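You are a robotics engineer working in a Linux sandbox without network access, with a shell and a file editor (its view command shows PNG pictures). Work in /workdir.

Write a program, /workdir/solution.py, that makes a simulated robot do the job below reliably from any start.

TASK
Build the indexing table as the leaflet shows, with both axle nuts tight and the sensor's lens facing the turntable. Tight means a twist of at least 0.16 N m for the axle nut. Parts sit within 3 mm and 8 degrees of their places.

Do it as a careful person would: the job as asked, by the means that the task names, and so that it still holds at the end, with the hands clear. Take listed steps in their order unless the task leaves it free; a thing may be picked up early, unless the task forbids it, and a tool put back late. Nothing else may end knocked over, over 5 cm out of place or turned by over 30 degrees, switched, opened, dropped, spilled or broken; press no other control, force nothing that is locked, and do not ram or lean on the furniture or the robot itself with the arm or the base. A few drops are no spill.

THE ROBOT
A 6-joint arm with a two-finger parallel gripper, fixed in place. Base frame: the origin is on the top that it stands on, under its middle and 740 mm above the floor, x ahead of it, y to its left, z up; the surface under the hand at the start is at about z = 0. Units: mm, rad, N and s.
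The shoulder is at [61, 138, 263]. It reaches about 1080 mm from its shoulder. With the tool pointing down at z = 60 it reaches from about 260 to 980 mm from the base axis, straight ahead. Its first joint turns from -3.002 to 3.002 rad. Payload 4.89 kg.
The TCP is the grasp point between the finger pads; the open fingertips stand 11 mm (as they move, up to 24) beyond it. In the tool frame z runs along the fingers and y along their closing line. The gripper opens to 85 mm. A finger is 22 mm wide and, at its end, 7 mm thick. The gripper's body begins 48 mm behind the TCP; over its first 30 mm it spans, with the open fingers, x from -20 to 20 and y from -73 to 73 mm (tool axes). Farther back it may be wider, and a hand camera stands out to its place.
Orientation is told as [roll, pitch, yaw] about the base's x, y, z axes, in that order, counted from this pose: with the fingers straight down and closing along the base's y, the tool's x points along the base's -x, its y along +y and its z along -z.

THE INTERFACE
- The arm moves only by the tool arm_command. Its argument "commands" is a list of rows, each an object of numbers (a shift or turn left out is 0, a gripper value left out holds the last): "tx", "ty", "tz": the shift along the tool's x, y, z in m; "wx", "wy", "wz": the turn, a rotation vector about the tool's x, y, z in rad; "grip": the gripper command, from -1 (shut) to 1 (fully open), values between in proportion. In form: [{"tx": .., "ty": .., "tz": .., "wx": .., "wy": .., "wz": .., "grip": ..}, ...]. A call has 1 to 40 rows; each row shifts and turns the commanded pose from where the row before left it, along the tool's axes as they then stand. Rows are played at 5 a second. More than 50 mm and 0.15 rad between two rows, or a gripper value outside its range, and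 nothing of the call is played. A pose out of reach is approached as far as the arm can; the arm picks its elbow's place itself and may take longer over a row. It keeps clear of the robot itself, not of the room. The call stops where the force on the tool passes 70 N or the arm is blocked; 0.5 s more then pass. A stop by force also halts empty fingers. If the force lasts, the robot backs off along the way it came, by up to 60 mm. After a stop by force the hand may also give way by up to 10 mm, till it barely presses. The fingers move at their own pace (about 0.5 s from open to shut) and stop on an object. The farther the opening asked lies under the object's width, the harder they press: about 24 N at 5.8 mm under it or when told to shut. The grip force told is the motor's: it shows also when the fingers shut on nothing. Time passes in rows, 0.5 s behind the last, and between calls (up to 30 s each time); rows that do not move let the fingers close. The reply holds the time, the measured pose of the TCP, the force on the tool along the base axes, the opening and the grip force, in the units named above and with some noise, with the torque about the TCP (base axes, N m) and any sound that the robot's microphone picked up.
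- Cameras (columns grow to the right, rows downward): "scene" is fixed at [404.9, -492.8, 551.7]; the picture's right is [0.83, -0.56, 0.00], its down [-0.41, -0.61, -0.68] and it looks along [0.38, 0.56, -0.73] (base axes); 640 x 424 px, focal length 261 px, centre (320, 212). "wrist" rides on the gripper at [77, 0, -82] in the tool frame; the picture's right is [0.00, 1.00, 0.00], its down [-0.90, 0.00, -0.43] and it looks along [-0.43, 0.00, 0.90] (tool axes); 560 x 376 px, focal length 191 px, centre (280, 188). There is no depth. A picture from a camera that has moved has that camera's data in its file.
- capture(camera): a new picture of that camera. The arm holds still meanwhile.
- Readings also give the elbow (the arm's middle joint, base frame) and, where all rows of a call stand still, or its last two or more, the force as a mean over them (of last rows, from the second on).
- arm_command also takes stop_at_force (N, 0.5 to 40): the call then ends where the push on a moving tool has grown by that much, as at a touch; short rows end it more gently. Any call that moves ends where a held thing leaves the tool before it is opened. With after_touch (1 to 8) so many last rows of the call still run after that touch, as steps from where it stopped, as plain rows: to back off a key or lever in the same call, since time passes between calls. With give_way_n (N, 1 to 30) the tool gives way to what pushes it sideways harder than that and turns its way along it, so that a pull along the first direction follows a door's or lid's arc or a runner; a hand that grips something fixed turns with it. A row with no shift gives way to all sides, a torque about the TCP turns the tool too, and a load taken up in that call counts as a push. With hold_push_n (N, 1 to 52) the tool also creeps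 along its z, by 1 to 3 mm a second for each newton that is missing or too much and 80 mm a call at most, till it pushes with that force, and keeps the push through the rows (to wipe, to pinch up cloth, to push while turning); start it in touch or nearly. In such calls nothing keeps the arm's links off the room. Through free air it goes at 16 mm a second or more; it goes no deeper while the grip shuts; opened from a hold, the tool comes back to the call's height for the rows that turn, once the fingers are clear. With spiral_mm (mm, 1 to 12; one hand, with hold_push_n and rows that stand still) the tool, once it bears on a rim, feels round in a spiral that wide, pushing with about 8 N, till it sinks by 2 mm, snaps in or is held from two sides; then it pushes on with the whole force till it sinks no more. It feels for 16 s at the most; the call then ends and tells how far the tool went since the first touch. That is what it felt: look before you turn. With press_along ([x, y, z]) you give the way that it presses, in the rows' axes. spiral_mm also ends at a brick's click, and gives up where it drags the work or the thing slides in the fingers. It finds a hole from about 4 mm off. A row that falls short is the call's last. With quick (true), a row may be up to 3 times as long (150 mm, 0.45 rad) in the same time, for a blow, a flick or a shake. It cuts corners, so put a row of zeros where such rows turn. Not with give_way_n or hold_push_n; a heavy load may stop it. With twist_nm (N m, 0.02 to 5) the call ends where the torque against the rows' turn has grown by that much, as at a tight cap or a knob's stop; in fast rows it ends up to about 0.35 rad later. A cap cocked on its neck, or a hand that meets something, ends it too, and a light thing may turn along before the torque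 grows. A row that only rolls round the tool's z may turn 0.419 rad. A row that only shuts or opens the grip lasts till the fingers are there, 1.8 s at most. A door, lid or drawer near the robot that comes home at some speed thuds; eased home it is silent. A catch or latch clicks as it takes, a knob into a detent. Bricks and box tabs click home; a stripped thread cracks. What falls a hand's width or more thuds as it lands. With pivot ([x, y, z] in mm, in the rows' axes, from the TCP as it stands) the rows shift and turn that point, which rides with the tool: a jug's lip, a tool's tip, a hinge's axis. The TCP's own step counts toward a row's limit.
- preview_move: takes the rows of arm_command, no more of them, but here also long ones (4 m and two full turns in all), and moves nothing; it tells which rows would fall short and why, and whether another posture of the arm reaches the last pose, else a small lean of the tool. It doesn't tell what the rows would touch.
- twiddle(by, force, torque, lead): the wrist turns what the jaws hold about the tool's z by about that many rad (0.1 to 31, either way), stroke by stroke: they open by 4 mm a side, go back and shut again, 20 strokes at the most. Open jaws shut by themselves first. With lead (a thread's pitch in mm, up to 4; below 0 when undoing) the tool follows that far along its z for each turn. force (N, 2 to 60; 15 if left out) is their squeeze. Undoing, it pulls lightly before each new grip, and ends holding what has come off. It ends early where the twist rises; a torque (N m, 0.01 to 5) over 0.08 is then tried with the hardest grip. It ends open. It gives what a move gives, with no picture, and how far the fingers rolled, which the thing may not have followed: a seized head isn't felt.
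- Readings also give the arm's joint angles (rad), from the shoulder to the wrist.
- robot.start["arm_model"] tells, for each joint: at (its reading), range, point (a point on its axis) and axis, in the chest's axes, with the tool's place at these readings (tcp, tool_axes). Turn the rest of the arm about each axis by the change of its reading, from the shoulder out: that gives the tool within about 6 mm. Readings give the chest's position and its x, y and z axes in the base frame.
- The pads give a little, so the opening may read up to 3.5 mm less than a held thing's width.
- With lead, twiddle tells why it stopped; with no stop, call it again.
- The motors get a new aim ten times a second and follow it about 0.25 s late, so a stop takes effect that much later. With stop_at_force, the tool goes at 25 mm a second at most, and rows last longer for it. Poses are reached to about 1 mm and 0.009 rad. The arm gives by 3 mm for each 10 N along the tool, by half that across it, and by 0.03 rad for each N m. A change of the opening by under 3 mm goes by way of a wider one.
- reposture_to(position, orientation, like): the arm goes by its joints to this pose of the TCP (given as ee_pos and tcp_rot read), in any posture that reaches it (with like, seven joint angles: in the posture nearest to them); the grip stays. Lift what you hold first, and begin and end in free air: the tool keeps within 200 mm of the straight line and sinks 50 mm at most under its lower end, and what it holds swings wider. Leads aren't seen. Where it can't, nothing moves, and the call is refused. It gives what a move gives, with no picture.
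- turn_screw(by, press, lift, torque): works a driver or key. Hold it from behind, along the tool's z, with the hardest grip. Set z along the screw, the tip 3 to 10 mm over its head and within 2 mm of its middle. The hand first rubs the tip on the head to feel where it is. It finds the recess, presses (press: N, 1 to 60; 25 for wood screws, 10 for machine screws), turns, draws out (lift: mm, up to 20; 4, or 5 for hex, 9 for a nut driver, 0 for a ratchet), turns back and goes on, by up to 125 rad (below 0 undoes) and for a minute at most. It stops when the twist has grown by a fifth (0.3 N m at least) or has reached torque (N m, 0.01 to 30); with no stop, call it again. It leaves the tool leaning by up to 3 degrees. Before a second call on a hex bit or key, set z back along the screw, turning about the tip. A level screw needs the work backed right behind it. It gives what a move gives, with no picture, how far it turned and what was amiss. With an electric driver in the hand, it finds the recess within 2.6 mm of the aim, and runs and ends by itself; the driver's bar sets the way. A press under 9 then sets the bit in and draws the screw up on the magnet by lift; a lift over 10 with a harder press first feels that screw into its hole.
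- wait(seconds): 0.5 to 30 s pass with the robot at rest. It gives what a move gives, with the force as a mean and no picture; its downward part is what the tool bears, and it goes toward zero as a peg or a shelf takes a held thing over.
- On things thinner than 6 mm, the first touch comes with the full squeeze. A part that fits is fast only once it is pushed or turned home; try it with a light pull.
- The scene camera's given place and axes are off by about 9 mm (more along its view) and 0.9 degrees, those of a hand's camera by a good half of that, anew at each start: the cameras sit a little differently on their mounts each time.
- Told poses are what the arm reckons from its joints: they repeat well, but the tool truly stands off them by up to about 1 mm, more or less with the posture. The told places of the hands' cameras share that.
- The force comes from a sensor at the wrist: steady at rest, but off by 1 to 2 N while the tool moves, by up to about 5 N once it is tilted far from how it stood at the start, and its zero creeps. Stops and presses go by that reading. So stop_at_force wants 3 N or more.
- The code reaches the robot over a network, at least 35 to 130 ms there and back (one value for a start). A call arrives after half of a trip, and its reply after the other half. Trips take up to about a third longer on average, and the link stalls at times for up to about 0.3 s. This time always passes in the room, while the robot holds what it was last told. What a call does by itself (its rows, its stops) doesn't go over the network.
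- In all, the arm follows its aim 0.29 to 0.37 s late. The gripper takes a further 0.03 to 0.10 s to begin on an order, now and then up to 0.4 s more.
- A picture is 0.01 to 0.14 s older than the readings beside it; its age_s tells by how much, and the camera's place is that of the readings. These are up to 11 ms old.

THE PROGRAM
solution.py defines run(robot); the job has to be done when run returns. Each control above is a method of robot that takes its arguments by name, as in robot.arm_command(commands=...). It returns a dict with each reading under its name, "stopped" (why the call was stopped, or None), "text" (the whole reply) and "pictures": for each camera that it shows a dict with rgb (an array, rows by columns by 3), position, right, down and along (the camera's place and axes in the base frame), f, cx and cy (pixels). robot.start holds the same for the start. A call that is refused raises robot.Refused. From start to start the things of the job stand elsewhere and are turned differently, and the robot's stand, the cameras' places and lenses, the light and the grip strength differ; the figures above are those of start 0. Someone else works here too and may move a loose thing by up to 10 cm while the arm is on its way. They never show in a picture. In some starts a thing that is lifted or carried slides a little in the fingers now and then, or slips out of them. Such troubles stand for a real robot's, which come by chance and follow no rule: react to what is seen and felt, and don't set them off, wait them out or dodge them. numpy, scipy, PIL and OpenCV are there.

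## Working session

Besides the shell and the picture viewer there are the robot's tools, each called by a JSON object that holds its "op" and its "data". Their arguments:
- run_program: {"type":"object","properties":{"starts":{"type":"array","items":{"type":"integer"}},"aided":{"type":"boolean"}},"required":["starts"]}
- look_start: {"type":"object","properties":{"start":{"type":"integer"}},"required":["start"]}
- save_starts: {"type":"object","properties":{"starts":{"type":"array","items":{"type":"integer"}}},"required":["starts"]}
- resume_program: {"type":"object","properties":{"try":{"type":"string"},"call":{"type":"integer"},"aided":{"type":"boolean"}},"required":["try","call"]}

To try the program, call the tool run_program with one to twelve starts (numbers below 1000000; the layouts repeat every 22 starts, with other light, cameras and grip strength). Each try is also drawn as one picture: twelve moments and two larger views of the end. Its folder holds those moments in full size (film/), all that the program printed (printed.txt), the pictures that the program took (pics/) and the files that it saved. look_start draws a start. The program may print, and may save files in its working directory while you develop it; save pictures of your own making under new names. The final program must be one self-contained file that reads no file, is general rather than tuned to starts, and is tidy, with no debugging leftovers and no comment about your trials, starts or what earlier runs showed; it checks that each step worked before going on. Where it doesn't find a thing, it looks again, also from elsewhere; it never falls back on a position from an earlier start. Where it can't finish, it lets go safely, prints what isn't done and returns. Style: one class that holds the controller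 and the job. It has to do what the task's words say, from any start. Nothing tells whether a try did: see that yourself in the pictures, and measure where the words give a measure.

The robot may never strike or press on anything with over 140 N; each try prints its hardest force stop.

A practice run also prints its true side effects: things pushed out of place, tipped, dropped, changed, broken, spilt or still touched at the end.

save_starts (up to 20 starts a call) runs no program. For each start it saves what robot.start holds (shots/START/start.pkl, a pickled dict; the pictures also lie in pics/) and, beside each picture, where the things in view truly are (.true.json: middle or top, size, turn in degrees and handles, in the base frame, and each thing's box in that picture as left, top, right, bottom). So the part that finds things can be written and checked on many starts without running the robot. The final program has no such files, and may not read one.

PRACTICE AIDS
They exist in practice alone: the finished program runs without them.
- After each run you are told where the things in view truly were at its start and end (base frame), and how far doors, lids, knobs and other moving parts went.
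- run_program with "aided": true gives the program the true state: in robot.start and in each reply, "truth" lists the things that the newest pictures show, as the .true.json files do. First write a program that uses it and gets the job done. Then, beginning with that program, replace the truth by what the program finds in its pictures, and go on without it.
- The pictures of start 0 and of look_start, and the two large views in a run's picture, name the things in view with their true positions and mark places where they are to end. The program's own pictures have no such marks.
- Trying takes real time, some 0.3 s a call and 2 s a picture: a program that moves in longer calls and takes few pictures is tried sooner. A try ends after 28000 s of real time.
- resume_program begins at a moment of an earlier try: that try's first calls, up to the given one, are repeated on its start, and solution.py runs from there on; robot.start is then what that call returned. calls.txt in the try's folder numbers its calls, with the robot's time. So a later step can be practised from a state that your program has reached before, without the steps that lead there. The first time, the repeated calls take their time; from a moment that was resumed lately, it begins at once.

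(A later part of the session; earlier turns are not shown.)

```bash
cd /workdir; cat src/d_planning.py
```

```text
# -------------------------------------------------------- reach and clearance

DOWN = np.diag([-1.0, 1.0, -1.0])
SHOULDER = np.array([60.0, 0.0, 263.0])  # on the first joint's axis
UPPER_ARM, FOREARM, SIDE_OFFSET, WRIST_LINK, HAND = 425.0, 392.0, 134.0, 100.0, 242.0
ROBOT_STAND = [Record(shape=box(151, 130), low=67, high=101), Record(shape=disc(112), low=0, high=260)]


def tool_pose(position, yaw, lean=0.0, roll=0.0):
    return frame(position, Rotation.from_euler("xyz", [roll, lean, yaw]).as_matrix() @ DOWN)


def raised(pose, height):
    return placed(0, 0, height) @ pose


def polar(point):
    """Bearing and distance from the first joint."""
    x, y = point[:2] - SHOULDER[:2]
    return np.arctan2(y, x), np.hypot(x, y)


def from_polar(bearing, distance, height):
    return np.r_[SHOULDER[:2] + distance * turn_z(bearing)[:2, 0], height]


def posture(pose):
    """How the arm stands at a tool pose: its heading, its last joint's roll, and whether it gets there."""
    wrist = pose[:3, 3] - HAND * pose[:3, 2]
    bearing, distance = polar(wrist)
    heading = bearing - np.arcsin(min(SIDE_OFFSET / distance, 1.0))
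    ahead, left, _ = turn_z(heading).T
    link = np.cross(pose[:3, 2], left)
    link /= np.linalg.norm(link)
    joint = wrist - WRIST_LINK * link - SHOULDER
    span = np.hypot(joint @ ahead, joint[2])
    fold = np.arccos(np.clip((UPPER_ARM ** 2 + span ** 2 - FOREARM ** 2) / (2 * UPPER_ARM * span), -1, 1))
    upper_lean = np.arctan2(joint @ ahead, joint[2]) - fold
    return Record(heading=heading, roll=np.arctan2(link @ pose[:3, 1], -link @ pose[:3, 0]),
                  reached=distance > 300 and span < 803 and upper_lean > -0.15)


def reachable(pose):
    arm = posture(pose)
    return arm.reached and abs(arm.roll) < 2.75


def coordinates(pose):
    """Bearing, distance, height, yaw, lean and roll; the yaw is unwound like the last joint."""
    roll, lean, yaw = Rotation.from_matrix(pose[:3, :3] @ DOWN).as_euler("xyz")
    heading = posture(pose).heading
    return np.r_[polar(pose[:3, 3]), pose[2, 3], heading + wrap(yaw - heading), lean, roll]


def within_reach(values):
    """The pose with these coordinates, shifted out or in as far as the arm needs."""
    bearing, distance, height, *angles = values
    for shift in np.arange(0, 300, 4) * (1 if distance < 600 else -1):
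        pose = tool_pose(from_polar(bearing, distance + shift, height), *angles)
        if posture(pose).reached:
            return pose
    raise RuntimeError("a pose is out of reach")


def sweep(start, end):
    """Poses on the way between two sets of coordinates, round the robot's body."""
    change = end - start
    length = np.linalg.norm(change[:3] * [max(start[1], end[1]), 1, 1])
    count = int(np.ceil(max(length / 42, np.linalg.norm(change[3:]) / 0.14)))
    return [within_reach(start + change * (index + 1) / count) for index in range(count)]


def grasp_pose(kind, pose, yaw, lean):
    """The tool pose that grips a part with the fingers' lowest corner just past its axis."""
    part, side = PARTS[kind], 1 if lean >= 0 else -1
    past = side * max(11 - 18 * abs(lean), 4.5)
    corner = pose[:3, 3] + turn_z(yaw) @ [past, 0, part.grip_low]
    return tool_pose(corner, yaw, lean) @ placed(side * 11, 0, -tip_reach(part.width))


def hand_balls(opening):
    """The gripper and its camera as balls: x, y, z in the tool frame and radius."""
    half, tip = opening / 2, tip_reach(opening)
    limb = [(8, half + 3.5, tip - 3.5, 3.5), (7, half + 8, tip - 18, 7), (7, half + 10, tip - 34, 8),
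            (11, half + 21, tip - 50, 10), (11, half + 21, tip - 75, 10)]
    balls = [(across * x, side * y, z, radius) for x, y, z, radius in limb
             for across in (-1, 0, 1) for side in (-1, 1)]
    balls += [(0, 0, z, 45) for z in range(-110, -280, -40)]
    return np.array(balls + [(80, 0, -92, 32), (45, 0, -110, 25)])


def distance_to(points, solids):
    return np.min([np.maximum(solid.shape(points[..., 0], points[..., 1]),
                              np.maximum(solid.low - points[..., 2], points[..., 2] - solid.high))
                   for solid in solids], axis=0)


def mat_room(plan):
    """For each cell of the plan, how far inside the mat's border it lies (negative outside)."""
    mat = cv2.morphologyEx((plan.shares["mat"] > 0.5).astype(np.uint8), cv2.MORPH_OPEN, np.ones((7, 7)))
    outline = max(cv2.findContours(mat, cv2.RETR_EXTERNAL, cv2.CHAIN_APPROX_SIMPLE)[0], key=cv2.contourArea)
    inside = cv2.drawContours(np.zeros_like(mat), [outline], -1, 1, -1)
    return plan.cell * (cv2.distanceTransform(inside, cv2.DIST_L2, 5) - cv2.distanceTransform(1 - inside, cv2.DIST_L2, 5))
```

```bash
cd /workdir; head -c 29000 src/e_job.py
```

```text
# -------------------------------------------------------------------- the job

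def leaflet_step(kind, onto, seat, peg):
    """A part, what it goes onto, its seat there and the height of the peg over that seat."""
    return Record(kind=kind, onto=onto, seat=seat, peg=peg)


STEPS = [leaflet_step("long spacer", "base", (-10, 0, 12), 77),
         leaflet_step("short spacer", "base", (90, 0, 12), 71),
         leaflet_step("drive wheel", "base", (90, 0, 22), 61),
         leaflet_step("star wheel", "base", (-10, 0, 29), 60),
         leaflet_step("hand wheel", "drive wheel", (0, 0, 34), 27),
         leaflet_step("turntable", "star wheel", (0, 0, 27), 33),
         leaflet_step("nut", "base", (-10, 0, 77), 12),
         leaflet_step("nut", "base", (90, 0, 71), 12),
         leaflet_step("nest", "turntable", (50, 0, 6), 7),
         leaflet_step("nest", "turntable", (0, 50, 6), 7),
         leaflet_step("nest", "turntable", (0, -50, 6), 7),
         leaflet_step("nest", "turntable", (-50, 0, 6), 7),
         leaflet_step("sensor", "base", (-112, 0, 62), 16)]
CRUISE = 150.0      # the TCP's height on the way
SURE = 0.5          # the share of a model's edges that a picture has to bear out
TOUCH = 7.0         # the force that ends a guarded move
THREAD_START = 7.0  # how far over its seat a nut rests before it is turned
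THREAD_LEAD = 1.25
TIGHT = 0.16
STILL = {"tz": 0.0}


class TableBuilder:
    """The arm's controller and the job.  A RuntimeError tells that a step has to be tried again."""

    def __init__(self, robot):
        self.robot = robot
        self.mount = self.carried = None
        self.loose, self.built = [], []
        self.aim = np.eye(4)
        self.note(robot.start)
        first = make_view(robot.start["pictures"]["wrist"], self.tool, self.opening)
        self.camera_to_tool = np.linalg.inv(first.told) @ self.tool
        self.bearing = self.bench_bearing()

    # ---- moving

    def note(self, reply):
        self.tool = tool_pose(reply["ee_pos"], *reply["tcp_rot"][::-1])
        self.opening = reply["grip_width"]
        if reply["stopped"] or np.linalg.norm(self.tool[:3, 3] - self.aim[:3, 3]) > 3:
            self.aim = self.tool
        return reply

    def rows(self, path, step=45.0):
        """The rows that lead the aim along a path, which it takes as done."""
        rows = []
        for pose in path:
            shift = unapply(self.aim, pose[:3, 3])
            turn = Rotation.from_matrix(self.aim[:3, :3].T @ pose[:3, :3]).as_rotvec()
            count = 1 + int(max(np.linalg.norm(shift) / step, np.linalg.norm(turn) / 0.148))
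            for index in range(count):
                own = Rotation.from_rotvec(-turn * index / count).apply(shift) / 1000
                rows.append(dict(zip(("tx", "ty", "tz", "wx", "wy", "wz"), (np.r_[own, turn] / count).tolist())))
            self.aim = pose
        return rows

    def play(self, rows, **options):
        """Plays the rows and tells whether they ran to their end."""
        for first in range(0, len(rows), 40):
            reply = self.robot.arm_command(commands=rows[first:first + 40], **options)
            if reply["stopped"]:
                break
        return not self.note(reply)["stopped"]

    def go(self, pose, step=45.0, **options):
        return self.play(self.rows([pose], step) + 2 * [STILL], **options)

    def follow(self, corners):
        """Goes through a list of coordinates, keeping to what the arm reaches."""
        self.aim = self.tool
        corners = [coordinates(self.tool)] + corners
        path = [self.tool] + [pose for leg in zip(corners, corners[1:]) for pose in sweep(*leg)]
        if not self.play(self.rows(path[1:]) + 2 * [STILL]) or np.linalg.norm(self.tool - path[-1]) > 8:
            raise RuntimeError("the arm did not get to its goal")

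    def travel(self, goal, height=CRUISE):
        """Up, across and down to a pose, or to the nearest one in reach."""
        floor = np.where(np.arange(6) == 2, height, -np.inf)
        start, end = coordinates(self.tool), coordinates(goal)
        self.follow([np.maximum(start, floor), np.maximum(end, floor), end])

    def settle(self, pose, point=np.zeros(3)):
        """Brings a point of the tool over where the pose has it, as the joints' friction leaves it off."""
        for _ in range(4):
            miss = (apply(pose, point) - apply(self.tool, point))[:2]
            if np.linalg.norm(miss) < 0.5:
                return
            self.go(placed(*0.8 * miss, 0) @ self.aim)

    def grip(self, opening):
        self.play([{"grip": float(np.clip(opening / 42.5 - 1, -1, 1))}, STILL])

    def holds(self, kind):
        return -4.5 < self.opening - PARTS[kind].width < 3

    # ---- looking

    def look(self):
        view = make_view(self.robot.capture(camera="wrist")["pictures"]["wrist"], self.tool, self.opening)
        view.tool = self.tool = view.told @ self.camera_to_tool
        return mount_view(view, np.eye(4), 22) if self.mount is None else mount_view(view, self.mount)

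    def look_from(self, pose, height=CRUISE):
        self.travel(pose, height)
        return self.look()

    def bench_bearing(self):
        """The direction in which the mat runs out from the robot."""
        pictures = self.robot.start["pictures"]
        views = [make_view(pictures[camera], self.tool, self.opening) for camera in ("scene", "wrist")]
        mount_view(views[1], np.eye(4), 22)
        plan = bench_map(views, SHOULDER, 1000, 10)
        strip = np.array([[(x, y, 0) for x in range(200, 900, 20) for y in range(-150, 151, 30)]])
        bench = plan.shares["mat"] + 0.7 * plan.shares["slate"]
        return max(np.arange(-2.4, 2.8, 0.05),
                   key=lambda bearing: read_plan(plan, bench, apply(placed(*SHOULDER, bearing), strip)).mean())

    def overview(self, yaw=0.0, height=CRUISE):
        """Pictures of the whole bench."""
        poses = [tool_pose(from_polar(self.bearing, distance, 240), self.bearing + yaw, lean)
                 for distance, lean in ((680, 0.3), (860, 0), (500, 0.3), (330, 0.6))]
        self.travel(poses[0], height)
        self.grip(85)
        return [self.look()] + [self.look_from(pose) for pose in poses[1:]]

    def map_of(self, views):
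        return bench_map(views, from_polar(self.bearing, 520, 0), 600)

    def survey(self, attempt):
        """Calibrates the wrist camera on the base and finds the parts."""
        views = self.overview(0.5 * np.sin(2 * attempt), 320)
        base = rough_base(self.map_of(views))
        if base is None:
            raise RuntimeError("the base is not to be seen")
        spot, bearing = base.pose[:2, 3], polar(base.pose[:3, 3])[0]
        stances = ((-2.6, 200, 0), (-1.5, 135, 0.3), (0, 135, 0), (0, 200, 0.4), (1.2, 135, 0), (2.2, 150, 0.3))
        close = [self.look_from(tool_pose([*spot, height], bearing + yaw, lean), 0) for yaw, height, lean in stances]
        mount = rough_mount(close, base)
        if mount is None:
            raise RuntimeError("the base is not clear in the pictures")
        views += close
        mount = calibrate(views, [base], mount, (3, 3, 2, 1.5, 1, 0.8))
        if fit(views, [base], [], np.zeros(6)).quality < 0.65:
            raise RuntimeError("the pictures of the base disagree")
        self.built = [base]
        self.plan = self.map_of(views)
        self.room = mat_room(self.plan)
        self.loose = detect(views, self.plan, self.missing(), self.built, base.pose[2, 3])
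        self.mount = calibrate(views, self.built + self.loose, mount, (1.2, 0.8, 0.8))

    def others(self, *things):
        return [other for other in self.built + self.loose if all(other is not thing for thing in things)]

    def missing(self):
        return [kind for kind, part in PARTS.items() if sum(thing.kind == kind for thing in self.others()) < part.count]

    def update_loose(self, views):
        """Forgets the loose parts that the pictures show to be gone, and looks for the missing ones."""
        def still_there(thing):
            view, = best_views(views, thing.pose, 1)
            found = locate([view], thing, self.others(thing), 3, 1.5, 0)
            in_sight = found.seen > 30 and gap(view.camera, thing.pose) < view.camera[2, 3]
            return found.quality > 0.4 or not in_sight

        self.loose = list(filter(still_there, self.loose))
        if self.missing():
            self.loose += detect(views, self.map_of(views), self.missing(), self.others(), self.built[0].pose[2, 3])

    def find(self, kind, near):
        """The nearest loose part of a kind; looks over the bench if none is known."""
        for yaw in (0.0, -0.9, 0.7, None):
            found = [thing for thing in self.loose if thing.kind == kind]
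            if found:
                return min(found, key=lambda thing: gap(thing.pose, near))
            if yaw is not None:
                self.update_loose(self.overview(yaw))
        raise RuntimeError(f"the {kind} is not to be seen")

    def part_built(self, kind):
        return next(thing for thing in self.built if thing.kind == kind)

    def seat_of(self, step):
        return self.part_built(step.onto).pose @ placed(*step.seat)

    def see_built(self, view, others):
        """Updates where the assembly stands and how its wheels are turned."""
        start = search([view], self.built, others, 3, 1)[0]
        found = fit([view], self.built, others, (9, 9, 0.1, 0, 0, 0.01), start)
        if found.quality < 0.4:
            raise RuntimeError("the assembly is not where it was")
        for thing in self.built:
            thing.pose = found.motion @ thing.pose
        for wheel in self.built:
            if wheel.kind in ("drive wheel", "star wheel", "hand wheel", "turntable"):
                group = [wheel] + [thing for thing in self.built if (wheel.kind, thing.kind) == ("turntable", "nest")]
                found = fit([view], group, self.others(*group) + others, (0.5, 0.5, 0, 0, 0, 0.02),
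                            spreads=(3, 2, 1.3, 0.9, 0.8))
                if found.quality > SURE and found.seen > 25:
                    motion = motion_about(wheel.pose[:3, 3], np.r_[np.zeros(5), yaw_of(found.motion)])
                    for thing in group:
                        thing.pose = motion @ thing.pose

    def see_on_peg(self, step, seat):
        """Looks from the side how high a part that was let go sits on its peg."""
        aside = turn_z(self.bearing) @ [0, -60, max(135 - self.tool[2, 3], 0)]
        view = self.look_from(placed(*aside) @ self.tool, 135)
        thing = Record(kind=step.kind, pose=seat)
        self.see_built(view, [thing])
        thing.pose = frame(self.seat_of(step)[:3, 3], seat[:3, :3])
        slack = (0.1, 0.1, 3, 0, 0, 0.1 if PARTS[step.kind].period else 0)
        found = max((fit([view], [thing], self.built, slack, placed(0, 0, z)) for z in np.arange(0, step.peg + 2, 2.0)),
                    key=lambda f: f.quality - 0.002 * f.motion[2, 3])
        if found.quality < 0.4:
            raise RuntimeError(f"the {step.kind} is not on its peg")
        thing.pose = found.pose
        return thing, found.motion[2, 3]

    # ---- planning

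    def room_at(self, points, things):
        """How far the points are from the things, the robot's stand and the leaflet, which leans off the mat."""
        apart = [0.89 * read_plan(self.plan, self.room, points) + 0.45 * points[..., 2],
                 distance_to(points, ROBOT_STAND)]
        return np.min(apart + [distance_to(unapply(thing.pose, points), MODELS[thing.kind]) for thing in things], axis=0)

    def merits(self, poses, opening, things):
        """Rates tool poses: the hand should be clear, upright and not wound up."""
        balls = hand_balls(opening)
        points = np.array([apply(pose, balls[:, :3]) for pose in poses])
        clearance = (self.room_at(points, things) - balls[:, 3]).min(axis=1)
        leans = np.array([np.arccos(min(-pose[2, 2], 1.0)) for pose in poses])
        rolls = np.array([posture(pose).roll for pose in poses])
        return np.minimum(clearance, 12) + 4 * np.minimum(clearance, 3) - 14 * leans - 0.4 * rolls ** 2

    def best_placing(self, kind, seat, held, things, period=None):
        """The merit and the turn about the seat of the best way to put a held part there."""
        turns = np.arange(0, FULL - 0.01, period or PARTS[kind].period or FULL / 24)
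        options = [(turn, seat @ placed(0, 0, 0, turn) @ np.linalg.inv(held)) for turn in turns]
        options = [(turn, pose) for turn, pose in options if reachable(pose) and reachable(raised(pose, 50))]
        if not options:
            return -np.inf, 0.0
        turns, poses = zip(*options)
        return max(zip(self.merits(poses, PARTS[kind].width + 10, things), turns))

    def choose_grasp(self, thing, seat):
        """The grasp that suits best both where the part lies and where it is to go."""
        yaws = yaw_of(thing.pose) + np.arange(0, FULL - 0.01, np.pi if thing.kind == "sensor" else FULL / 32)
        poses = [grasp_pose(thing.kind, thing.pose, yaw, lean) for yaw in yaws for lean in np.arange(-6, 15) * 0.06]
        poses = [pose for pose in poses if reachable(pose) and reachable(raised(pose, 30))]
        if not poses:
            raise RuntimeError(f"the {thing.kind} is out of reach")
        merits = self.merits(poses, PARTS[thing.kind].width + 16, self.others(thing))
        return poses[max(np.argsort(-merits)[:25], key=lambda index: merits[index] + self.best_placing(
            thing.kind, seat, np.linalg.inv(poses[index]) @ thing.pose, self.built)[0])]

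    def way_out(self, thing):
        """The lift and the level shift after which a part can rise past the robot's stand."""
        outline = apply(thing.pose, np.vstack([np.c_[solid.xy, np.full(len(solid.xy), z)]
                                               for solid in MODELS[thing.kind] for z in (solid.low, solid.high)]))

        def merit(move):
            path = np.vstack([np.linspace(move * [0, 0, 1], move, 7), np.linspace(move, [*move[:2], 110], 7)])
            return min(self.room_at(outline + path[:, None], self.others()).min(), 10) - 0.02 * np.linalg.norm(move)

        straight = np.array([0.0, 0.0, 25.0])
        if merit(straight) > 8:
            return straight
        return max((turn_z(heading) @ [length, 0, lift] for length in (0, 25, 50, 80, 120) for lift in (10, 25, 42)
                    for heading in polar(thing.pose[:3, 3])[0] + np.arange(-3, 4) * 0.45), key=merit)

    def free_spot(self, kind):
        """A bare place on the mat, near the hand and well in reach."""
        spots = np.array([[from_polar(self.bearing + side / distance, distance, 5) for side in range(-260, 261, 20)]
                          for distance in range(380, 820, 20)])
        room = np.minimum(self.room_at(spots, self.others()) - PARTS[kind].outer, 35)
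        merit = room - 0.02 * np.linalg.norm(spots - self.tool[:3, 3], axis=2)
        return placed(*spots.reshape(-1, 3)[merit.argmax(), :2], self.built[0].pose[2, 3])

    # ---- handling

    def pick(self, step):
        """Takes a part for the step in the fingers and lifts it."""
        kind, part, seat = step.kind, PARTS[step.kind], self.seat_of(step)
        thing = self.find(kind, seat)
        grasp = self.choose_grasp(thing, seat)
        self.travel(raised(grasp, max(125 - grasp[2, 3], 55)))
        self.grip(part.width + 16)
        above = self.look()
        found = locate([above], thing, self.others(thing))
        if found.quality < SURE:
            self.loose = [other for other in self.loose if other is not thing]
            self.update_loose([above])
            raise RuntimeError(f"the {kind} is no longer where it was")
        thing.pose, grasp = found.pose, found.motion @ grasp
        self.follow([coordinates(raised(grasp, 45))])
        if not self.go(grasp, 4.5, stop_at_force=TOUCH):
            self.update_loose([above] + self.overview())
            raise RuntimeError(f"something is in the way of the fingers at the {kind}")
        beside = self.look()
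        found = locate([above, beside], thing, self.others(thing), 2, 1, 0, z_slack=3)
        if fit([beside], [thing], self.others(thing), np.zeros(6), found.motion).quality < 0.4:
            raise RuntimeError(f"the {kind} is not between the fingers")
        thing.pose, grasp = found.pose, found.motion @ grasp
        if np.linalg.norm(grasp[:3, 3] - self.tool[:3, 3]) > 1.5:
            self.go(placed(*grasp[:3, 3] - self.tool[:3, 3]) @ self.aim, 2, stop_at_force=TOUCH)
        self.grip(0)
        if not self.holds(kind):
            self.grip(part.width + 16)
            raise RuntimeError(f"the fingers missed the {kind}")
        self.held = np.linalg.inv(self.tool) @ thing.pose
        self.held[1, 3] = 0
        self.carried, self.loose = thing, [other for other in self.loose if other is not thing]
        move = self.way_out(thing)
        self.go(raised(self.aim, move[2]), 10)
        if move[:2].any():
            self.follow([coordinates(placed(*move[:2], 0) @ self.aim)])

    def see_carried(self, view):
        """Updates how the carried part lies in the fingers."""
        thing = self.carried
        thing.pose = self.tool @ self.held
        found = locate_held(view, thing)
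        if found.quality < 0.45:
            raise RuntimeError(f"the {thing.kind} lies askew in the fingers")
        thing.pose, self.held = found.pose, np.linalg.inv(self.tool) @ found.pose

    def push_home(self, height):
        """Lowers the carried part to a height, feeling round and wiggling it where it sticks."""
        for remedy in ("spiral", "wiggle", "spiral", "wiggle", None):
            self.go(raised(self.aim, height - 3 - (self.tool @ self.held)[2, 3]), 2, stop_at_force=TOUCH)
            pose = self.tool @ self.held
            if pose[2, 3] < height + 1.5 or not self.holds(self.carried.kind):
                return
            press = {"hold_push_n": 9, "press_along": (-self.tool[2, :3]).tolist()}
            if remedy == "spiral":
                self.play(5 * [STILL], spiral_mm=3, **press)
            elif remedy == "wiggle":
                swings = [motion_about(pose[:3, 3], np.r_[np.zeros(5), 0.07 * np.sin(phase)]) @ self.aim
                          for phase in np.linspace(0, FULL, 16)]
                self.play(self.rows(swings), **press)
            self.aim = self.tool
        raise RuntimeError(f"the {self.carried.kind} does not go home")

    def place(self, step):
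        """Puts the carried part on its peg and checks that it sits there."""
        kind = step.kind
        rests = THREAD_START if kind == "nut" else 0.0
        turn = placed(0, 0, 0, self.best_placing(kind, self.seat_of(step), self.held, self.built)[1])
        self.travel(raised(self.seat_of(step) @ turn @ np.linalg.inv(self.held), step.peg + 20))
        if self.opening < 5:
            raise RuntimeError(f"the {kind} has slipped out of the fingers")
        view = self.look()
        self.see_carried(view)
        self.see_built(view, [self.carried])
        seat = self.seat_of(step) @ turn
        goal = seat @ np.linalg.inv(self.held)
        if not reachable(goal) or self.merits([goal], PARTS[kind].width, self.built)[0] < -15:
            raise RuntimeError(f"the {kind} needs another grip")
        self.go(raised(goal, step.peg + 4), 4, stop_at_force=TOUCH)
        self.settle(goal, self.held[:3, 3])
        self.push_home(seat[2, 3] + rests)
        self.release()
        thing, height = self.see_on_peg(step, seat)
        if height > rests + 1.8:
            self.loose.append(thing)
            raise RuntimeError(f"the {kind} sits {height - rests:.0f} mm too high")
        thing.pose = placed(*self.seat_of(step)[:3, 3] + [0, 0, rests], yaw_of(thing.pose))
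        self.built.append(thing)

    def release(self):
        self.grip(self.opening + 10)
        self.carried = None
        self.follow([coordinates(raised(self.tool, 45))])

    def set_down(self):
        """Lays the carried part on a bare place of the mat."""
        thing, spot = self.carried, self.free_spot(self.carried.kind)
        thing.pose = spot @ placed(0, 0, 0, self.best_placing(thing.kind, spot, self.held, self.others(), FULL / 24)[1])
        self.travel(raised(thing.pose @ np.linalg.inv(self.held), 35))
        if self.opening > 5:
            self.go(raised(self.aim, -38), 2, stop_at_force=TOUCH)
            self.loose.append(thing)
        self.release()

    def let_go(self):
        """Leaves the hand empty, after a step went wrong."""
        if self.carried and self.opening > 5:
            self.set_down()
        self.carried = None

    def fit_part(self, step):
        self.let_go()
        self.pick(step)
        self.place(step)

    def twist(self):
        """Twists the nut between the fingers as hard as they can, and tells the highest torque."""
        idle = self.robot.wait(seconds=0.5)["moment"][2]
        self.grip(0)
        torques = [self.note(self.robot.arm_command(commands=3 * [{"wz": 0.025}]))["moment"][2] - idle
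                   for _ in range(8)]
        self.grip(PARTS["nut"].width + 14)
        return sorted(torques)[-2]

    def tighten(self, step):
        """Runs the nut that rests on the thread down to its seat and twists it tight."""
        nut, seat = self.built[-1], self.seat_of(step)
        grasp = grasp_pose("nut", seat, polar(seat[:3, 3])[0], 0)
        self.travel(raised(grasp, 35), grasp[2, 3] + 35)
        self.go(raised(grasp, THREAD_START + 3), 4, stop_at_force=TOUCH)
        for _ in range(5):
            self.go(raised(self.aim, max(grasp[2, 3] + 4 - self.aim[2, 3], 0)))
            self.settle(grasp)
            reply = self.note(self.robot.twiddle(by=18, force=20, torque=0.13, lead=THREAD_LEAD))
            self.aim = self.tool
            if reply["stopped"]:
                break
        self.follow([coordinates(raised(grasp, 1))])
        self.settle(grasp)
        torque = self.twist()
        self.follow([coordinates(raised(self.tool, 45))])
        self.built.pop()
        try:
            height = self.see_on_peg(step, seat)[1]
        finally:
            self.built.append(nut)
        print("TORQUE", torque, height)
        if torque < TIGHT or height > 1.8:
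            raise RuntimeError("the nut is not tight on its seat")
        nut.pose = self.seat_of(step)

    # ---- the whole job

    def persist(self, action, attempts):
        """Calls action(attempt) till it goes through; the last trouble is passed on."""
        for attempt in range(attempts):
            try:
                return action(attempt)
            except (RuntimeError, self.robot.Refused) as trouble:
                if attempt == attempts - 1:
                    raise
                print(f"Trying again: {trouble}.")

    def build(self):
        self.persist(self.survey, 3)
        for step in STEPS:
            self.persist(lambda _: self.fit_part(step), 6)
            if step.kind == "nut":
                self.persist(lambda _: self.tighten(step), 2)
        self.travel(tool_pose(from_polar(self.bearing, 560, 240), self.bearing, 0.3))


def run(robot):
    TableBuilder(robot).build()
```

```bash
cd /workdir; cat dev/wrap.py dev/common.py dev/show.sh dev/sum.sh dev/mk.sh dev/mocks.sh; cat dev/mock.py; ls runs
```

```text
# ===== DEV WRAPPER
import pickle, time, traceback, sys
np.set_printoptions(suppress=True, precision=2, linewidth=200)
NAMES={'indexer base':'base','workpiece nest':'nest','axle nut':'nut','optical sensor':'sensor'}
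def truths(T):
    T=T['things'] if isinstance(T,dict) else T
    for t in T or []:
        k=NAMES.get(t['name'],t['name'])
        if k not in PARTS: continue
        P=placed(*t['centre'][:2],t['foot_top_z'][0],np.radians(t['yaw']))
        if k=='drive wheel': P=P@placed(-11.4,0,0)
        if k=='sensor': P=P@placed(-2,0,0)
        yield Record(kind=k,pose=P,tilt=t.get('tilt'))
def ps(P): return f"[{P[0,3]:.2f} {P[1,3]:.2f} {P[2,3]:.2f} y{np.degrees(yaw_of(P)):.1f} t{np.degrees(np.arccos(min(abs(P[2,2]),1))):.1f}]"
class Spy:
    def __init__(s,r):
        s.r=r; s.start=r.start; s.Refused=r.Refused; s.log=[]; s.n=0; s.last=r.start; s.job=None; s.truth=None
    def __getattr__(s,name):
        def call(**kw):
            d=getattr(s.r,name)(**kw); s.n+=1
            f=sys._getframe(1); who=[]
            while f and len(who)<4:
                if f.f_code.co_name not in('play','<listcomp>','w','<genexpr>'): who.append(f.f_code.co_name)
                f=f.f_back
            who='<'.join(who[:3])
            if name=='capture':
                pic=dict(d['pictures'][kw['camera']]); j=s.job; s.truth=d.get('truth')
                pic.update(name=who,p=j.tool[:3,3].copy(),R=j.tool[:3,:3].copy(),w=j.opening,truth=d.get('truth'),q=s.last.get('joint angles'),call=s.n,
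                    state=pickle.dumps({k:v for k,v in j.__dict__.items() if k in('mount','loose','built','held','bearing','carried')}))
                print(f"#{s.n} PIC {len(s.log)} {who}"); s.log.append(pic)
            elif name=='preview_move': print(f"#{s.n} preview",d['text'][:200])
            else:
                s.last=d
                o={k:v for k,v in kw.items() if k not in('commands','seconds')}
                print(f"#{s.n} t{d['time_s']:.0f} {who} n{len(kw.get('commands',[]))} {o or ''} p{d['ee_pos']} r{d['tcp_rot']} F{d['contact_force']} M{d['moment'][2]} w{d['grip_width']} g{d['grasp_force']}",(d['stopped'] or '')[:70])
                if name=='twiddle' or 'hold_push_n' in kw or 'twist_nm' in kw or any(w in d['text'] for w in('sound','thud','click','crack','short')): print('    TEXT',' | '.join(l for l in d['text'].split('\n') if not l.startswith(('time_s','ee_pos','tcp_rot','contact_f','grip_w','joint a','elbow','chest','grasp_f'))))
            return d
        return call
def hook(name,show):
    g=globals(); f=g[name]
    def w(*a,**k):
        r=f(*a,**k); c=sys._getframe(1).f_code.co_name
        if hasattr(TableBuilder,c) or c=='still_there': show(c,a,r)
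        return r
    g[name]=w
def run(robot):
    spy=Spy(robot); job=spy.job=TableBuilder(spy); t0=time.time()
    def showfit(c,a,r):
        t=a[1][0] if isinstance(a[1],list) else a[1]
        T=[x for x in truths(spy.truth) if x.kind==t.kind]; T=T and min(T,key=lambda x:gap(x.pose,r.pose))
        print(f"    FIT {c} {t.kind} q{r.quality:.2f} n{r.seen:.0f} {ps(r.pose)} d{r.pose[:3,3]-t.pose[:3,3]} dy{np.degrees(wrap(yaw_of(r.pose)-yaw_of(t.pose))):.1f}",T and f"TRUE {ps(T.pose)} {T.tilt}" or '')
    hook('locate',showfit); hook('fit',showfit); hook('locate_held',showfit)
    sop=TableBuilder.see_on_peg
    def see_on_peg(s,step,seat):
        t,h=sop(s,step,seat); T=[x for x in truths(spy.truth) if x.kind==t.kind]; T=T and min(T,key=lambda x:gap(x.pose,t.pose))
        print(f"    PEG {t.kind} h{h:.2f} {ps(t.pose)}",T and f"TRUE {ps(T.pose)} {T.tilt}" or ''); return t,h
    TableBuilder.see_on_peg=see_on_peg
    hook('detect',lambda c,a,r:print('    DETECT',[(t.kind,ps(t.pose)) for t in r]))
    hook('calibrate',lambda c,a,r:print('    MOUNT',r[:3,3],Rotation.from_matrix(r[:3,:3]).as_rotvec()*100,ps(a[1][0].pose)))
    try: DEVMAIN(job) if 'DEVMAIN' in globals() else job.build()
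    except Exception: print(traceback.format_exc())
    pickle.dump(spy.log,open('log.pkl','wb'))
    print('REAL',time.time()-t0,'calls',spy.n); print('\n'*3000)
import pickle,sys,json,time,glob,os
exec(''.join(open(f).read() for f in sorted(glob.glob('/workdir/src/*.py'))))
np.set_printoptions(suppress=True,precision=2,linewidth=190)
NAMES={'indexer base':'base','workpiece nest':'nest','axle nut':'nut','optical sensor':'sensor'}
def truths(T):
    T=T['things'] if isinstance(T,dict) else T
    for t in T:
        if t['name']=='leaflet': continue
        k=NAMES.get(t['name'],t['name']); P=placed(*t['centre'][:2],t['foot_top_z'][0],np.radians(t['yaw']))
        if k=='drive wheel': P=P@placed(-11.4,0,0)
        if k=='sensor': P=P@placed(-2,0,0)
        yield Record(kind=k,pose=P)
def load(run):
    return pickle.load(open(glob.glob(f'/workdir/runs/{run}*/log.pkl')[0],'rb'))
def getview(p,mount=None):
    st=pickle.loads(p['state']); m=st['mount'] if mount is None else mount
    v=mount_view(make_view(p,frame(p['p'],p['R']),p['w']),np.eye(4) if m is None else m); v.rgb=p['rgb']; v.state=Record(**st); return v
def overlay(v,things,centre=None,half=70,k=4,draw=True):
    c=project(v,centre[None])[0] if centre is not None else np.array([280,188])
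    x0,y0=int(c[0])-half,int(c[1])-half
    im=cv2.warpAffine(v.rgb,np.array([[k,0,-k*x0],[0,k,-k*y0]],float),(2*half*k,2*half*k),flags=cv2.INTER_CUBIC)
    for t in things if draw else []:
        e=visible_edges(v,t,things)
        for (x,y),w in zip(project(v,e.points),e.weights): cv2.circle(im,(int(round((x-x0)*k)),int(round((y-y0)*k))),1,(255,0,0) if w>.5 else (0,255,255),-1)
    return im
def sheet(ims,cols,name='m'):
    ims=list(ims)
    while len(ims)%cols: ims.append(ims[0]*0)
    cv2.imwrite(f'/workdir/tmp/{name}.png',np.vstack([np.hstack(ims[i:i+cols]) for i in range(0,len(ims),cols)])[:,:,::-1])
def ps(P): return f"[{P[0,3]:.2f} {P[1,3]:.2f} {P[2,3]:.2f} y{np.degrees(yaw_of(P)):.1f} t{np.degrees(np.arccos(min(abs(P[2,2]),1))):.1f}]"
#!/bin/bash
# show.sh run [from] [to]
grep -v '^$' /workdir/runs/$1*/printed.txt | awk -v a=${2:-0} -v b=${3:-99999} '/^#/{n=substr($1,2)+0} n>=a&&n<=b' | cut -c1-${4:-400}
#!/bin/bash
for d in /workdir/runs/$1*; do echo == $d; grep -h -A22 'Traceback' $d/printed.txt | grep -v '^$\|~~\|\^\^' | tail -6; grep -h "^#\|${2:-NONE}\|Trying\|TORQUE\|REAL\|thud\|crack\|Not done\|Done" $d/printed.txt | awk '/^#/{n=$1;next}{print n,$0}' | cut -c1-170; done
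#!/bin/bash
cd /workdir; cat src/*.py dev/wrap.py "$@" > solution.py; python -c "import ast;ast.parse(open('solution.py').read())"
#!/bin/bash
cd /workdir; export OMP_NUM_THREADS=1
(python dev/mock.py $1 "${2:-dict()}" > tmp/mockA.txt 2>&1 & python dev/mock.py $3 "${4:-dict()}" > tmp/mockB.txt 2>&1; wait)
for f in tmp/mock[AB].txt; do grep -A18 Traceback $f | grep -v '^$'; grep 'Trying\|REAL\|Not done\|Done' $f; grep END $f | sed 's/END //; s/\.[0-9]*//g' | tr '\n' ' '; echo; done
# kinematic mock: python dev/mock.py START [event ...]
exec(open('/workdir/dev/common.py').read()); truths0=truths
exec(open('/workdir/dev/wrap.py').read())
COL={'base':(80,83,87),'long spacer':(200,170,60),'short spacer':(180,50,60),'drive wheel':(215,115,50),'star wheel':(215,215,205),'hand wheel':(40,90,180),'turntable':(160,160,152),'nut':(200,200,192),'nest':(45,45,44),'sensor':(210,170,40)}
def loops(s):
    if not hasattr(s,'loops'):
        xs,ys=np.arange(-135,135,.2),np.arange(-80,80,.2)
        s.loops=[np.c_[xs[l[:,0,0]],ys[l[:,0,1]]] for l in (cv2.approxPolyDP(l,.7,True) for l in cv2.findContours((s.shape(*np.meshgrid(xs,ys))<.1-s.bevel*.7).astype('uint8'),cv2.RETR_LIST,1)[0])]
    return s.loops
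class Mock:
    class Refused(Exception): pass
    def __init__(s,n,events):
        s.start=pickle.load(open(f'/workdir/shots/{n}/start.pkl','rb')); s.T=[]; s.events=events
        for f in glob.glob(f'/workdir/shots/{n}/**/*.true.json',recursive=True):
            s.T+=[t for t in truths0(json.load(open(f))) if all(gap(t.pose,o.pose)>5 for o in s.T)]
        s.P=tool_pose(s.start['ee_pos'],*s.start['tcp_rot'][::-1]); s.w=85; s.h=None; s.t=0; s.pic=s.start['pictures']['wrist']; s.mz=0; s.grabs=0
        s.c=np.linalg.inv(s.P)@make_view(s.pic,s.P,85).told; s.base=[t for t in s.T if t.kind=='base'][0]
    def reply(s,stopped=None):
        return dict(stopped=stopped,text='',time_s=s.t,ee_pos=s.P[:3,3].round(1).tolist(),tcp_rot=Rotation.from_matrix(s.P[:3,:3]@DOWN).as_euler('xyz').round(3).tolist(),contact_force=[0,0,0],moment=[0,0,s.mz],grip_width=round(s.w,1),grasp_force=0)
    def floor(s,t):
        if t.pose[2,2]<.9:
            lo=min(apply(t.pose,np.c_[o.xy,np.full(len(o.xy),z)])[:,2].min() for o in MODELS[t.kind] for z in(o.low,o.high)); return t.pose[2,3]-lo
        for st in STEPS:
            if st.kind==t.kind:
                p=apply([o for o in s.T if o.kind==st.onto][0].pose,np.array(st.seat,float)); d=np.hypot(*(p[:2]-t.pose[:2,3]))
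                if d<2: return p[2]+(7-getattr(t,'screwed',0) if t.kind=='nut' else 0)
                if d<12: return p[2]+st.peg
        return 0
    def arm_command(s,commands,**kw):
        assert 1<=len(commands)<=40; json.dumps([commands,kw])
        for r in commands:
            v=np.array([r.get(k,0) for k in('tx','ty','tz','wx','wy','wz')])*[1000,1000,1000,1,1,1]; s.t+=.2
            assert np.linalg.norm(v[:3])<=50 and np.linalg.norm(v[3:])<=.15,r
            s.P=s.P@motion_about(np.zeros(3),v); s.mz=.22*(v[5]>0 and s.h is not None)
            if s.h:
                s.h.pose=s.P@s.held; d=s.floor(s.h)-s.h.pose[2,3]
                if d>0.3 and v[:3].any(): s.P=raised(s.P,d); s.h.pose=s.P@s.held; return s.reply('force')
                if s.h.pose[2,3]>60 and s.grabs in s.events: s.events.pop(s.grabs)(s)
            if 'grip' in r:
                w=(r['grip']+1)*42.5
                if w>s.w and s.h:
                    t=s.h; s.h=None; k=abs(t.pose[2,:3]).argmax(); a=t.pose[:3,k]*np.sign(t.pose[2,k])
                    t.pose=motion_about(t.pose[:3,3],np.r_[0,0,0,np.cross(a,[0,0,1])])@t.pose; t.pose=raised(t.pose,s.floor(t)-t.pose[2,3])
                elif not s.h:
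                    for t in s.T:
                        c=unapply(s.P,apply(t.pose,np.array([0,0,PARTS[t.kind].grip_low+4])))
                        if w<PARTS[t.kind].width<s.w and abs(c[0])<12 and abs(c[1])<10 and -10<c[2]<26:
                            s.h=t; s.held=np.linalg.inv(s.P)@t.pose; s.held[1,3]-=c[1]; s.grabs+=1
                s.w=PARTS[s.h.kind].width if s.h else w
        s.t+=.5; return s.reply()
    def wait(s,seconds): s.t+=seconds; s.mz=0; return s.reply()
    def twiddle(s,by,force,torque,lead):
        t=min((t for t in s.T if t.kind=='nut'),key=lambda t:gap(t.pose,s.P)); d=np.clip(by/6.28*lead,-getattr(t,'screwed',0),7-getattr(t,'screwed',0))
        t.screwed=getattr(t,'screwed',0)+d; t.pose=raised(t.pose,-d); s.P=raised(s.P,-d); s.w=44
        return s.reply('twist' if t.screwed>6.99 else None)
    def capture(s,camera):
        told=s.P@s.c; v=Record(camera=told@motion_about(np.zeros(3),np.r_[3,-4,6,.005,-.004,.003]),f=s.pic['f']*2,centre=np.array([559.5,375.5]))
        im=np.full((752,1120,3),(110,108,100),'uint8')
        def poly(L,c):
            if all((unapply(v.camera,l)[:,2]>5).all() for l in L): cv2.fillPoly(im,[(project(v,l)*16).round().astype('int32') for l in L],tuple(map(float,c)),shift=4)
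        M=placed(*s.base.pose[:2,3],0,round(polar(s.base.pose[:3,3])[0]/1.57)*np.pi/2)
        for x in range(-500,500,50):
            for y in range(-300,200,50): poly([apply(M,np.array([[x,y,0],[x+51,y,0],[x+51,y+51,0],[x,y+51,0.]]))],(98,116,102))
        S=[]
        for t in s.T:
            for o in MODELS[t.kind]:
                zs=np.r_[np.arange(o.low,o.high,.7),o.high]
                for z in zs:
                    c=np.array(COL[t.kind])*(1 if z==o.high or z==0 and t.pose[2,2]<.5 else .7) if o.high>o.low else (230,230,220) if t.kind=='base' else (15,15,15)
                    if t.kind=='base' and z>12.5: c=np.array((170,170,160))*(1 if z==o.high else .7)
                    eye=unapply(t.pose,v.camera[:3,3])[2]
                    S.append((t.pose[2,3]+z+.01*(o.high==o.low) if t.pose[2,2]>.9 else t.pose[2,3]+20-.01*abs(z+.01*(o.high==o.low)-eye),[apply(t.pose,np.c_[l,np.full(len(l),z)]) for l in loops(o)],c))
        for _,L,c in sorted(S,key=lambda e:e[0]): poly(L,c)
        im=cv2.resize(im,(560,376),interpolation=cv2.INTER_AREA)
        return dict(pictures=dict(wrist=dict(s.pic,rgb=im,position=told[:3,3],right=told[:3,0],down=told[:3,1],along=told[:3,2])))
def drop(pose):
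    def f(s): s.h.pose=pose(s); s.h=None; s.w=0
    return f
def slide(*v):
    def f(s): s.held=motion_about(np.array([0,0,18.]),np.array(v,float))@s.held
    return f
os.chdir('/workdir/tmp'); m=Mock(int(sys.argv[1]),eval(sys.argv[2]) if len(sys.argv)>2 else {}); run(m)
for t in m.T: print('END',t.kind,ps(np.linalg.inv(m.base.pose)@t.pose))
003_start0
004_start0
005_start0
006_start0
007_start0
008_start1
008_start2
009_start0
010_start0
011_start0
012_start1
012_start2
012_start3
012_start4
013_start1
013_start2
013_start3
013_start4
```

```bash
cd /workdir; for s in 1 2 3 4; do echo "== $s"; dev/sum.sh 013_start$s PEG | cut -c1-150 | head -40; done
```

```text
== 1
== /workdir/runs/013_start1
  File "solution.py", line 1028, in place
    self.push_home(seat[2, 3] + rests)
  File "solution.py", line 1009, in push_home
    raise RuntimeError(f"the {self.carried.kind} does not go home")
RuntimeError: the nest does not go home
REAL 1182.5247602462769 calls 390
#42     PEG long spacer h-0.91 [105.05 469.38 9.79 y-0.0 t0.0] TRUE [105.00 470.00 12.00 y26.0 t0.0] 0
#60     PEG short spacer h-0.84 [104.87 569.53 9.87 y-0.0 t0.0] TRUE [105.00 570.00 12.00 y129.0 t0.0] 0
#80     PEG drive wheel h-0.19 [104.86 569.45 20.51 y89.9 t0.0] TRUE [105.00 569.60 22.00 y90.0 t0.0] 0
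#98     PEG star wheel h0.35 [105.01 469.37 28.07 y89.7 t0.0] TRUE [105.00 470.00 29.00 y180.0 t0.0] 0
#115     PEG hand wheel h0.52 [105.22 569.25 55.30 y0.0 t0.0] TRUE [105.00 570.00 56.00 y0.0 t0.0] 0
#137     PEG turntable h0.70 [105.13 469.44 55.49 y-0.8 t0.0] TRUE [105.00 471.00 56.00 y90.0 t0.0] 0
#153     PEG nut h7.02 [104.74 469.45 82.88 y-14.9 t0.0] TRUE [105.00 470.00 85.00 y-87.0 t0.0] 0
#180     PEG nut h1.50 [104.53 469.36 77.37 y89.9 t0.0] TRUE [105.00 470.00 77.00 y-87.0 t0.0] 0
#180 TORQUE 0.36000000000000004 1.5009897341174656
#201     PEG nut h7.11 [105.05 569.59 76.95 y-0.3 t0.0] TRUE [105.00 570.00 79.00 y111.0 t0.0] 0
#232     PEG nut h-0.76 [105.06 569.67 69.09 y89.6 t0.0] TRUE [105.00 570.00 71.00 y111.0 t0.0] 0
#232 TORQUE 0.30000000000000004 -0.7622351992228172
#250     PEG nest h-1.83 [154.95 469.25 59.01 y-15.4 t0.0] TRUE [154.00 469.00 62.00 y80.0 t0.0] 0
#266 Trying again: the nest is not on its peg.
#287 Trying again: the nest does not go home.
#312 Trying again: the nest does not go home.
#338 Trying again: the nest does not go home.
#364 Trying again: the nest does not go home.
#390 REAL 1182.5247602462769 calls 390
== 2
== /workdir/runs/013_start2
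#42     PEG long spacer h-1.00 [205.24 470.01 9.87 y15.0 t0.0] TRUE [205.00 470.00 12.00 y-72.0 t0.0] 0
#60     PEG short spacer h-1.32 [205.26 570.18 9.58 y0.0 t0.0] TRUE [205.00 570.00 12.00 y31.0 t0.0] 0
#66 Trying again: the drive wheel is not between the fingers.
#69 Trying again: the drive wheel is no longer where it was.
#91     PEG drive wheel h0.79 [205.63 569.93 21.70 y89.1 t0.0] TRUE [205.00 569.60 22.00 y90.0 t0.0] 0
#109     PEG star wheel h-0.09 [205.23 469.80 27.84 y89.9 t0.0] TRUE [205.00 470.00 29.00 y180.0 t0.0] 0
#125     PEG hand wheel h-0.53 [205.33 569.70 54.42 y-0.0 t0.0] TRUE [206.00 569.00 56.00 y-90.0 t0.0] 0
#142     PEG turntable h-0.47 [205.25 469.91 54.49 y-0.9 t0.0] TRUE [206.00 470.00 56.00 y89.0 t0.0] 0
#163     PEG nut h6.87 [205.29 470.28 82.78 y-15.0 t0.0] TRUE [205.00 470.00 85.00 y-32.0 t0.0] 0
#196     PEG nut h-0.82 [205.38 470.01 75.04 y89.8 t0.0] TRUE [205.00 470.00 77.00 y-24.0 t0.0] 0
#196 TORQUE 0.22999999999999998 -0.8221613442815519
#213     PEG nut h7.29 [205.16 570.07 77.21 y0.1 t0.0] TRUE [205.00 570.00 79.00 y157.0 t0.0] 0
#242     PEG nut h-0.01 [205.05 570.26 69.92 y90.1 t0.0] TRUE [205.00 570.00 71.00 y166.0 t0.0] 0
#242 TORQUE 0.18 -0.007831375763548618
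#258     PEG nest h-0.98 [255.09 469.88 59.88 y-0.3 t0.0] TRUE [255.00 469.00 62.00 y-95.0 t0.0] 0
#278     PEG nest h-0.49 [206.86 519.68 60.38 y-0.9 t0.0] TRUE [207.00 519.00 62.00 y50.0 t0.0] 0
#295     PEG nest h-0.71 [203.26 420.19 60.13 y42.8 t0.0] TRUE [203.00 420.00 62.00 y38.0 t0.0] 0
#313     PEG nest h-0.64 [155.17 471.50 60.13 y-31.9 t0.0] TRUE [155.00 471.00 62.00 y82.0 t0.0] 0
#332     PEG sensor h-0.67 [204.64 367.94 60.10 y89.9 t0.0] TRUE [205.00 368.00 62.00 y90.0 t0.0] 0
#333 REAL 650.5024993419647 calls 333
== 3
== /workdir/runs/013_start3
#38     PEG long spacer h-1.16 [192.38 479.60 10.06 y0.9 t0.0] TRUE [192.00 479.00 12.00 y42.0 t0.0] 0
#54     PEG short spacer h-0.31 [191.01 580.12 10.92 y31.0 t0.0] TRUE [191.00 579.00 12.00 y-133.0 t0.0] 0
#70     PEG drive wheel h0.23 [191.25 579.91 21.47 y90.7 t0.0] TRUE [191.20 579.60 22.00 y91.0 t0.0] 0
#88     PEG star wheel h0.72 [192.38 479.62 28.98 y90.8 t0.0] TRUE [192.00 479.00 29.00 y-179.0 t0.0] 0
#107     PEG hand wheel h-0.02 [190.97 579.73 55.29 y0.5 t0.0] TRUE [191.00 579.00 56.00 y-89.0 t0.0] 0
#129     PEG turntable h-0.40 [192.42 479.70 54.92 y1.5 t0.0] TRUE [193.00 479.00 56.00 y90.0 t0.0] 0
#152     PEG nut h7.39 [193.01 479.23 83.70 y-119.4 t0.0] TRUE [192.00 479.00 85.00 y-21.0 t0.0] 0
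#178     PEG nut h-0.25 [192.58 479.22 76.06 y90.5 t0.0] TRUE [192.00 479.00 77.00 y-21.0 t0.0] 0
#178 TORQUE 0.32 -0.2507935432646299
#195     PEG nut h7.42 [190.86 579.58 77.74 y1.0 t0.0] TRUE [191.00 579.00 79.00 y-77.0 t0.0] 0
#221     PEG nut h0.20 [190.43 579.55 70.53 y90.9 t0.0] TRUE [190.00 579.00 71.00 y-77.0 t0.0] 0
#221 TORQUE 0.3 0.19539869233741722
#237     PEG nest h-2.42 [242.37 480.37 58.88 y1.1 t0.0] TRUE [242.00 479.00 62.00 y-108.0 t0.0] 0
#257     PEG nest h-0.16 [192.71 529.33 61.10 y15.3 t0.0] TRUE [192.00 528.00 62.00 y173.0 t0.0] 0
#277     PEG nest h-0.85 [191.47 429.34 60.37 y44.3 t0.0] TRUE [191.00 429.00 62.00 y-144.0 t0.0] 0
#293     PEG nest h-1.89 [142.00 480.34 59.35 y-30.6 t0.0] TRUE [142.00 479.00 62.00 y-19.0 t0.0] 0
#313     PEG sensor h-0.23 [193.69 377.24 61.02 y91.1 t0.0] TRUE [194.03 377.00 62.00 y91.0 t0.0] 0
#314 REAL 606.903199672699 calls 314
== 4
== /workdir/runs/013_start4
#38     PEG long spacer h-0.86 [217.10 487.02 10.30 y-62.6 t0.0] TRUE [217.00 487.00 12.00 y-94.0 t0.0] 0
#56     PEG short spacer h-1.08 [222.11 586.93 10.09 y27.3 t0.0] TRUE [222.00 588.00 12.00 y-140.0 t0.0] 0
#73     PEG drive wheel h0.30 [222.34 586.77 21.48 y87.0 t0.0] TRUE [222.60 587.61 22.00 y88.0 t0.0] 0
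#89     PEG star wheel h0.56 [217.22 486.94 28.75 y87.1 t0.0] TRUE [217.00 488.00 29.00 y177.0 t0.0] 0
#105     PEG hand wheel h0.38 [221.82 586.93 55.62 y87.4 t0.0] TRUE [222.00 588.00 56.00 y-93.0 t0.0] 0
#122     PEG turntable h0.02 [217.36 487.10 55.26 y-3.5 t0.0] TRUE [217.00 488.00 56.00 y87.0 t0.0] 0
#138     PEG nut h6.62 [217.14 487.05 82.86 y-77.6 t0.0] TRUE [217.00 488.00 85.00 y-37.0 t0.0] 0
#164     PEG nut h-0.94 [216.92 486.86 75.29 y87.4 t0.0] TRUE [217.00 487.00 77.00 y-37.0 t0.0] 0
#164 TORQUE 0.32 -0.938958174087791
#182     PEG nut h6.98 [221.48 587.11 77.23 y-2.7 t0.0] TRUE [222.00 587.00 79.00 y-10.0 t0.0] 0
#207     PEG nut h-0.50 [221.38 587.24 69.72 y87.2 t0.0] TRUE [222.00 587.00 71.00 y-10.0 t0.0] 0
#207 TORQUE 0.32999999999999996 -0.4986584195667533
#223     PEG nest h-0.94 [266.87 484.22 60.21 y-18.0 t0.0] TRUE [267.00 485.00 62.00 y174.0 t0.0] 0
#239     PEG nest h0.88 [220.13 536.85 62.01 y-3.3 t0.0] TRUE [219.00 538.00 62.00 y178.0 t0.0] 0
#257     PEG nest h-0.05 [213.41 437.13 61.06 y26.3 t0.0] TRUE [213.00 438.00 62.00 y-72.0 t0.0] 0
#274     PEG nest h-0.50 [166.56 490.71 60.57 y11.6 t0.0] TRUE [167.00 491.00 62.00 y-129.0 t0.0] 0
#293     PEG sensor h0.95 [212.32 385.37 61.97 y88.0 t0.0] TRUE [211.93 386.00 62.00 y88.0 t0.0] 0
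#294 REAL 592.2340586185455 calls 294
```

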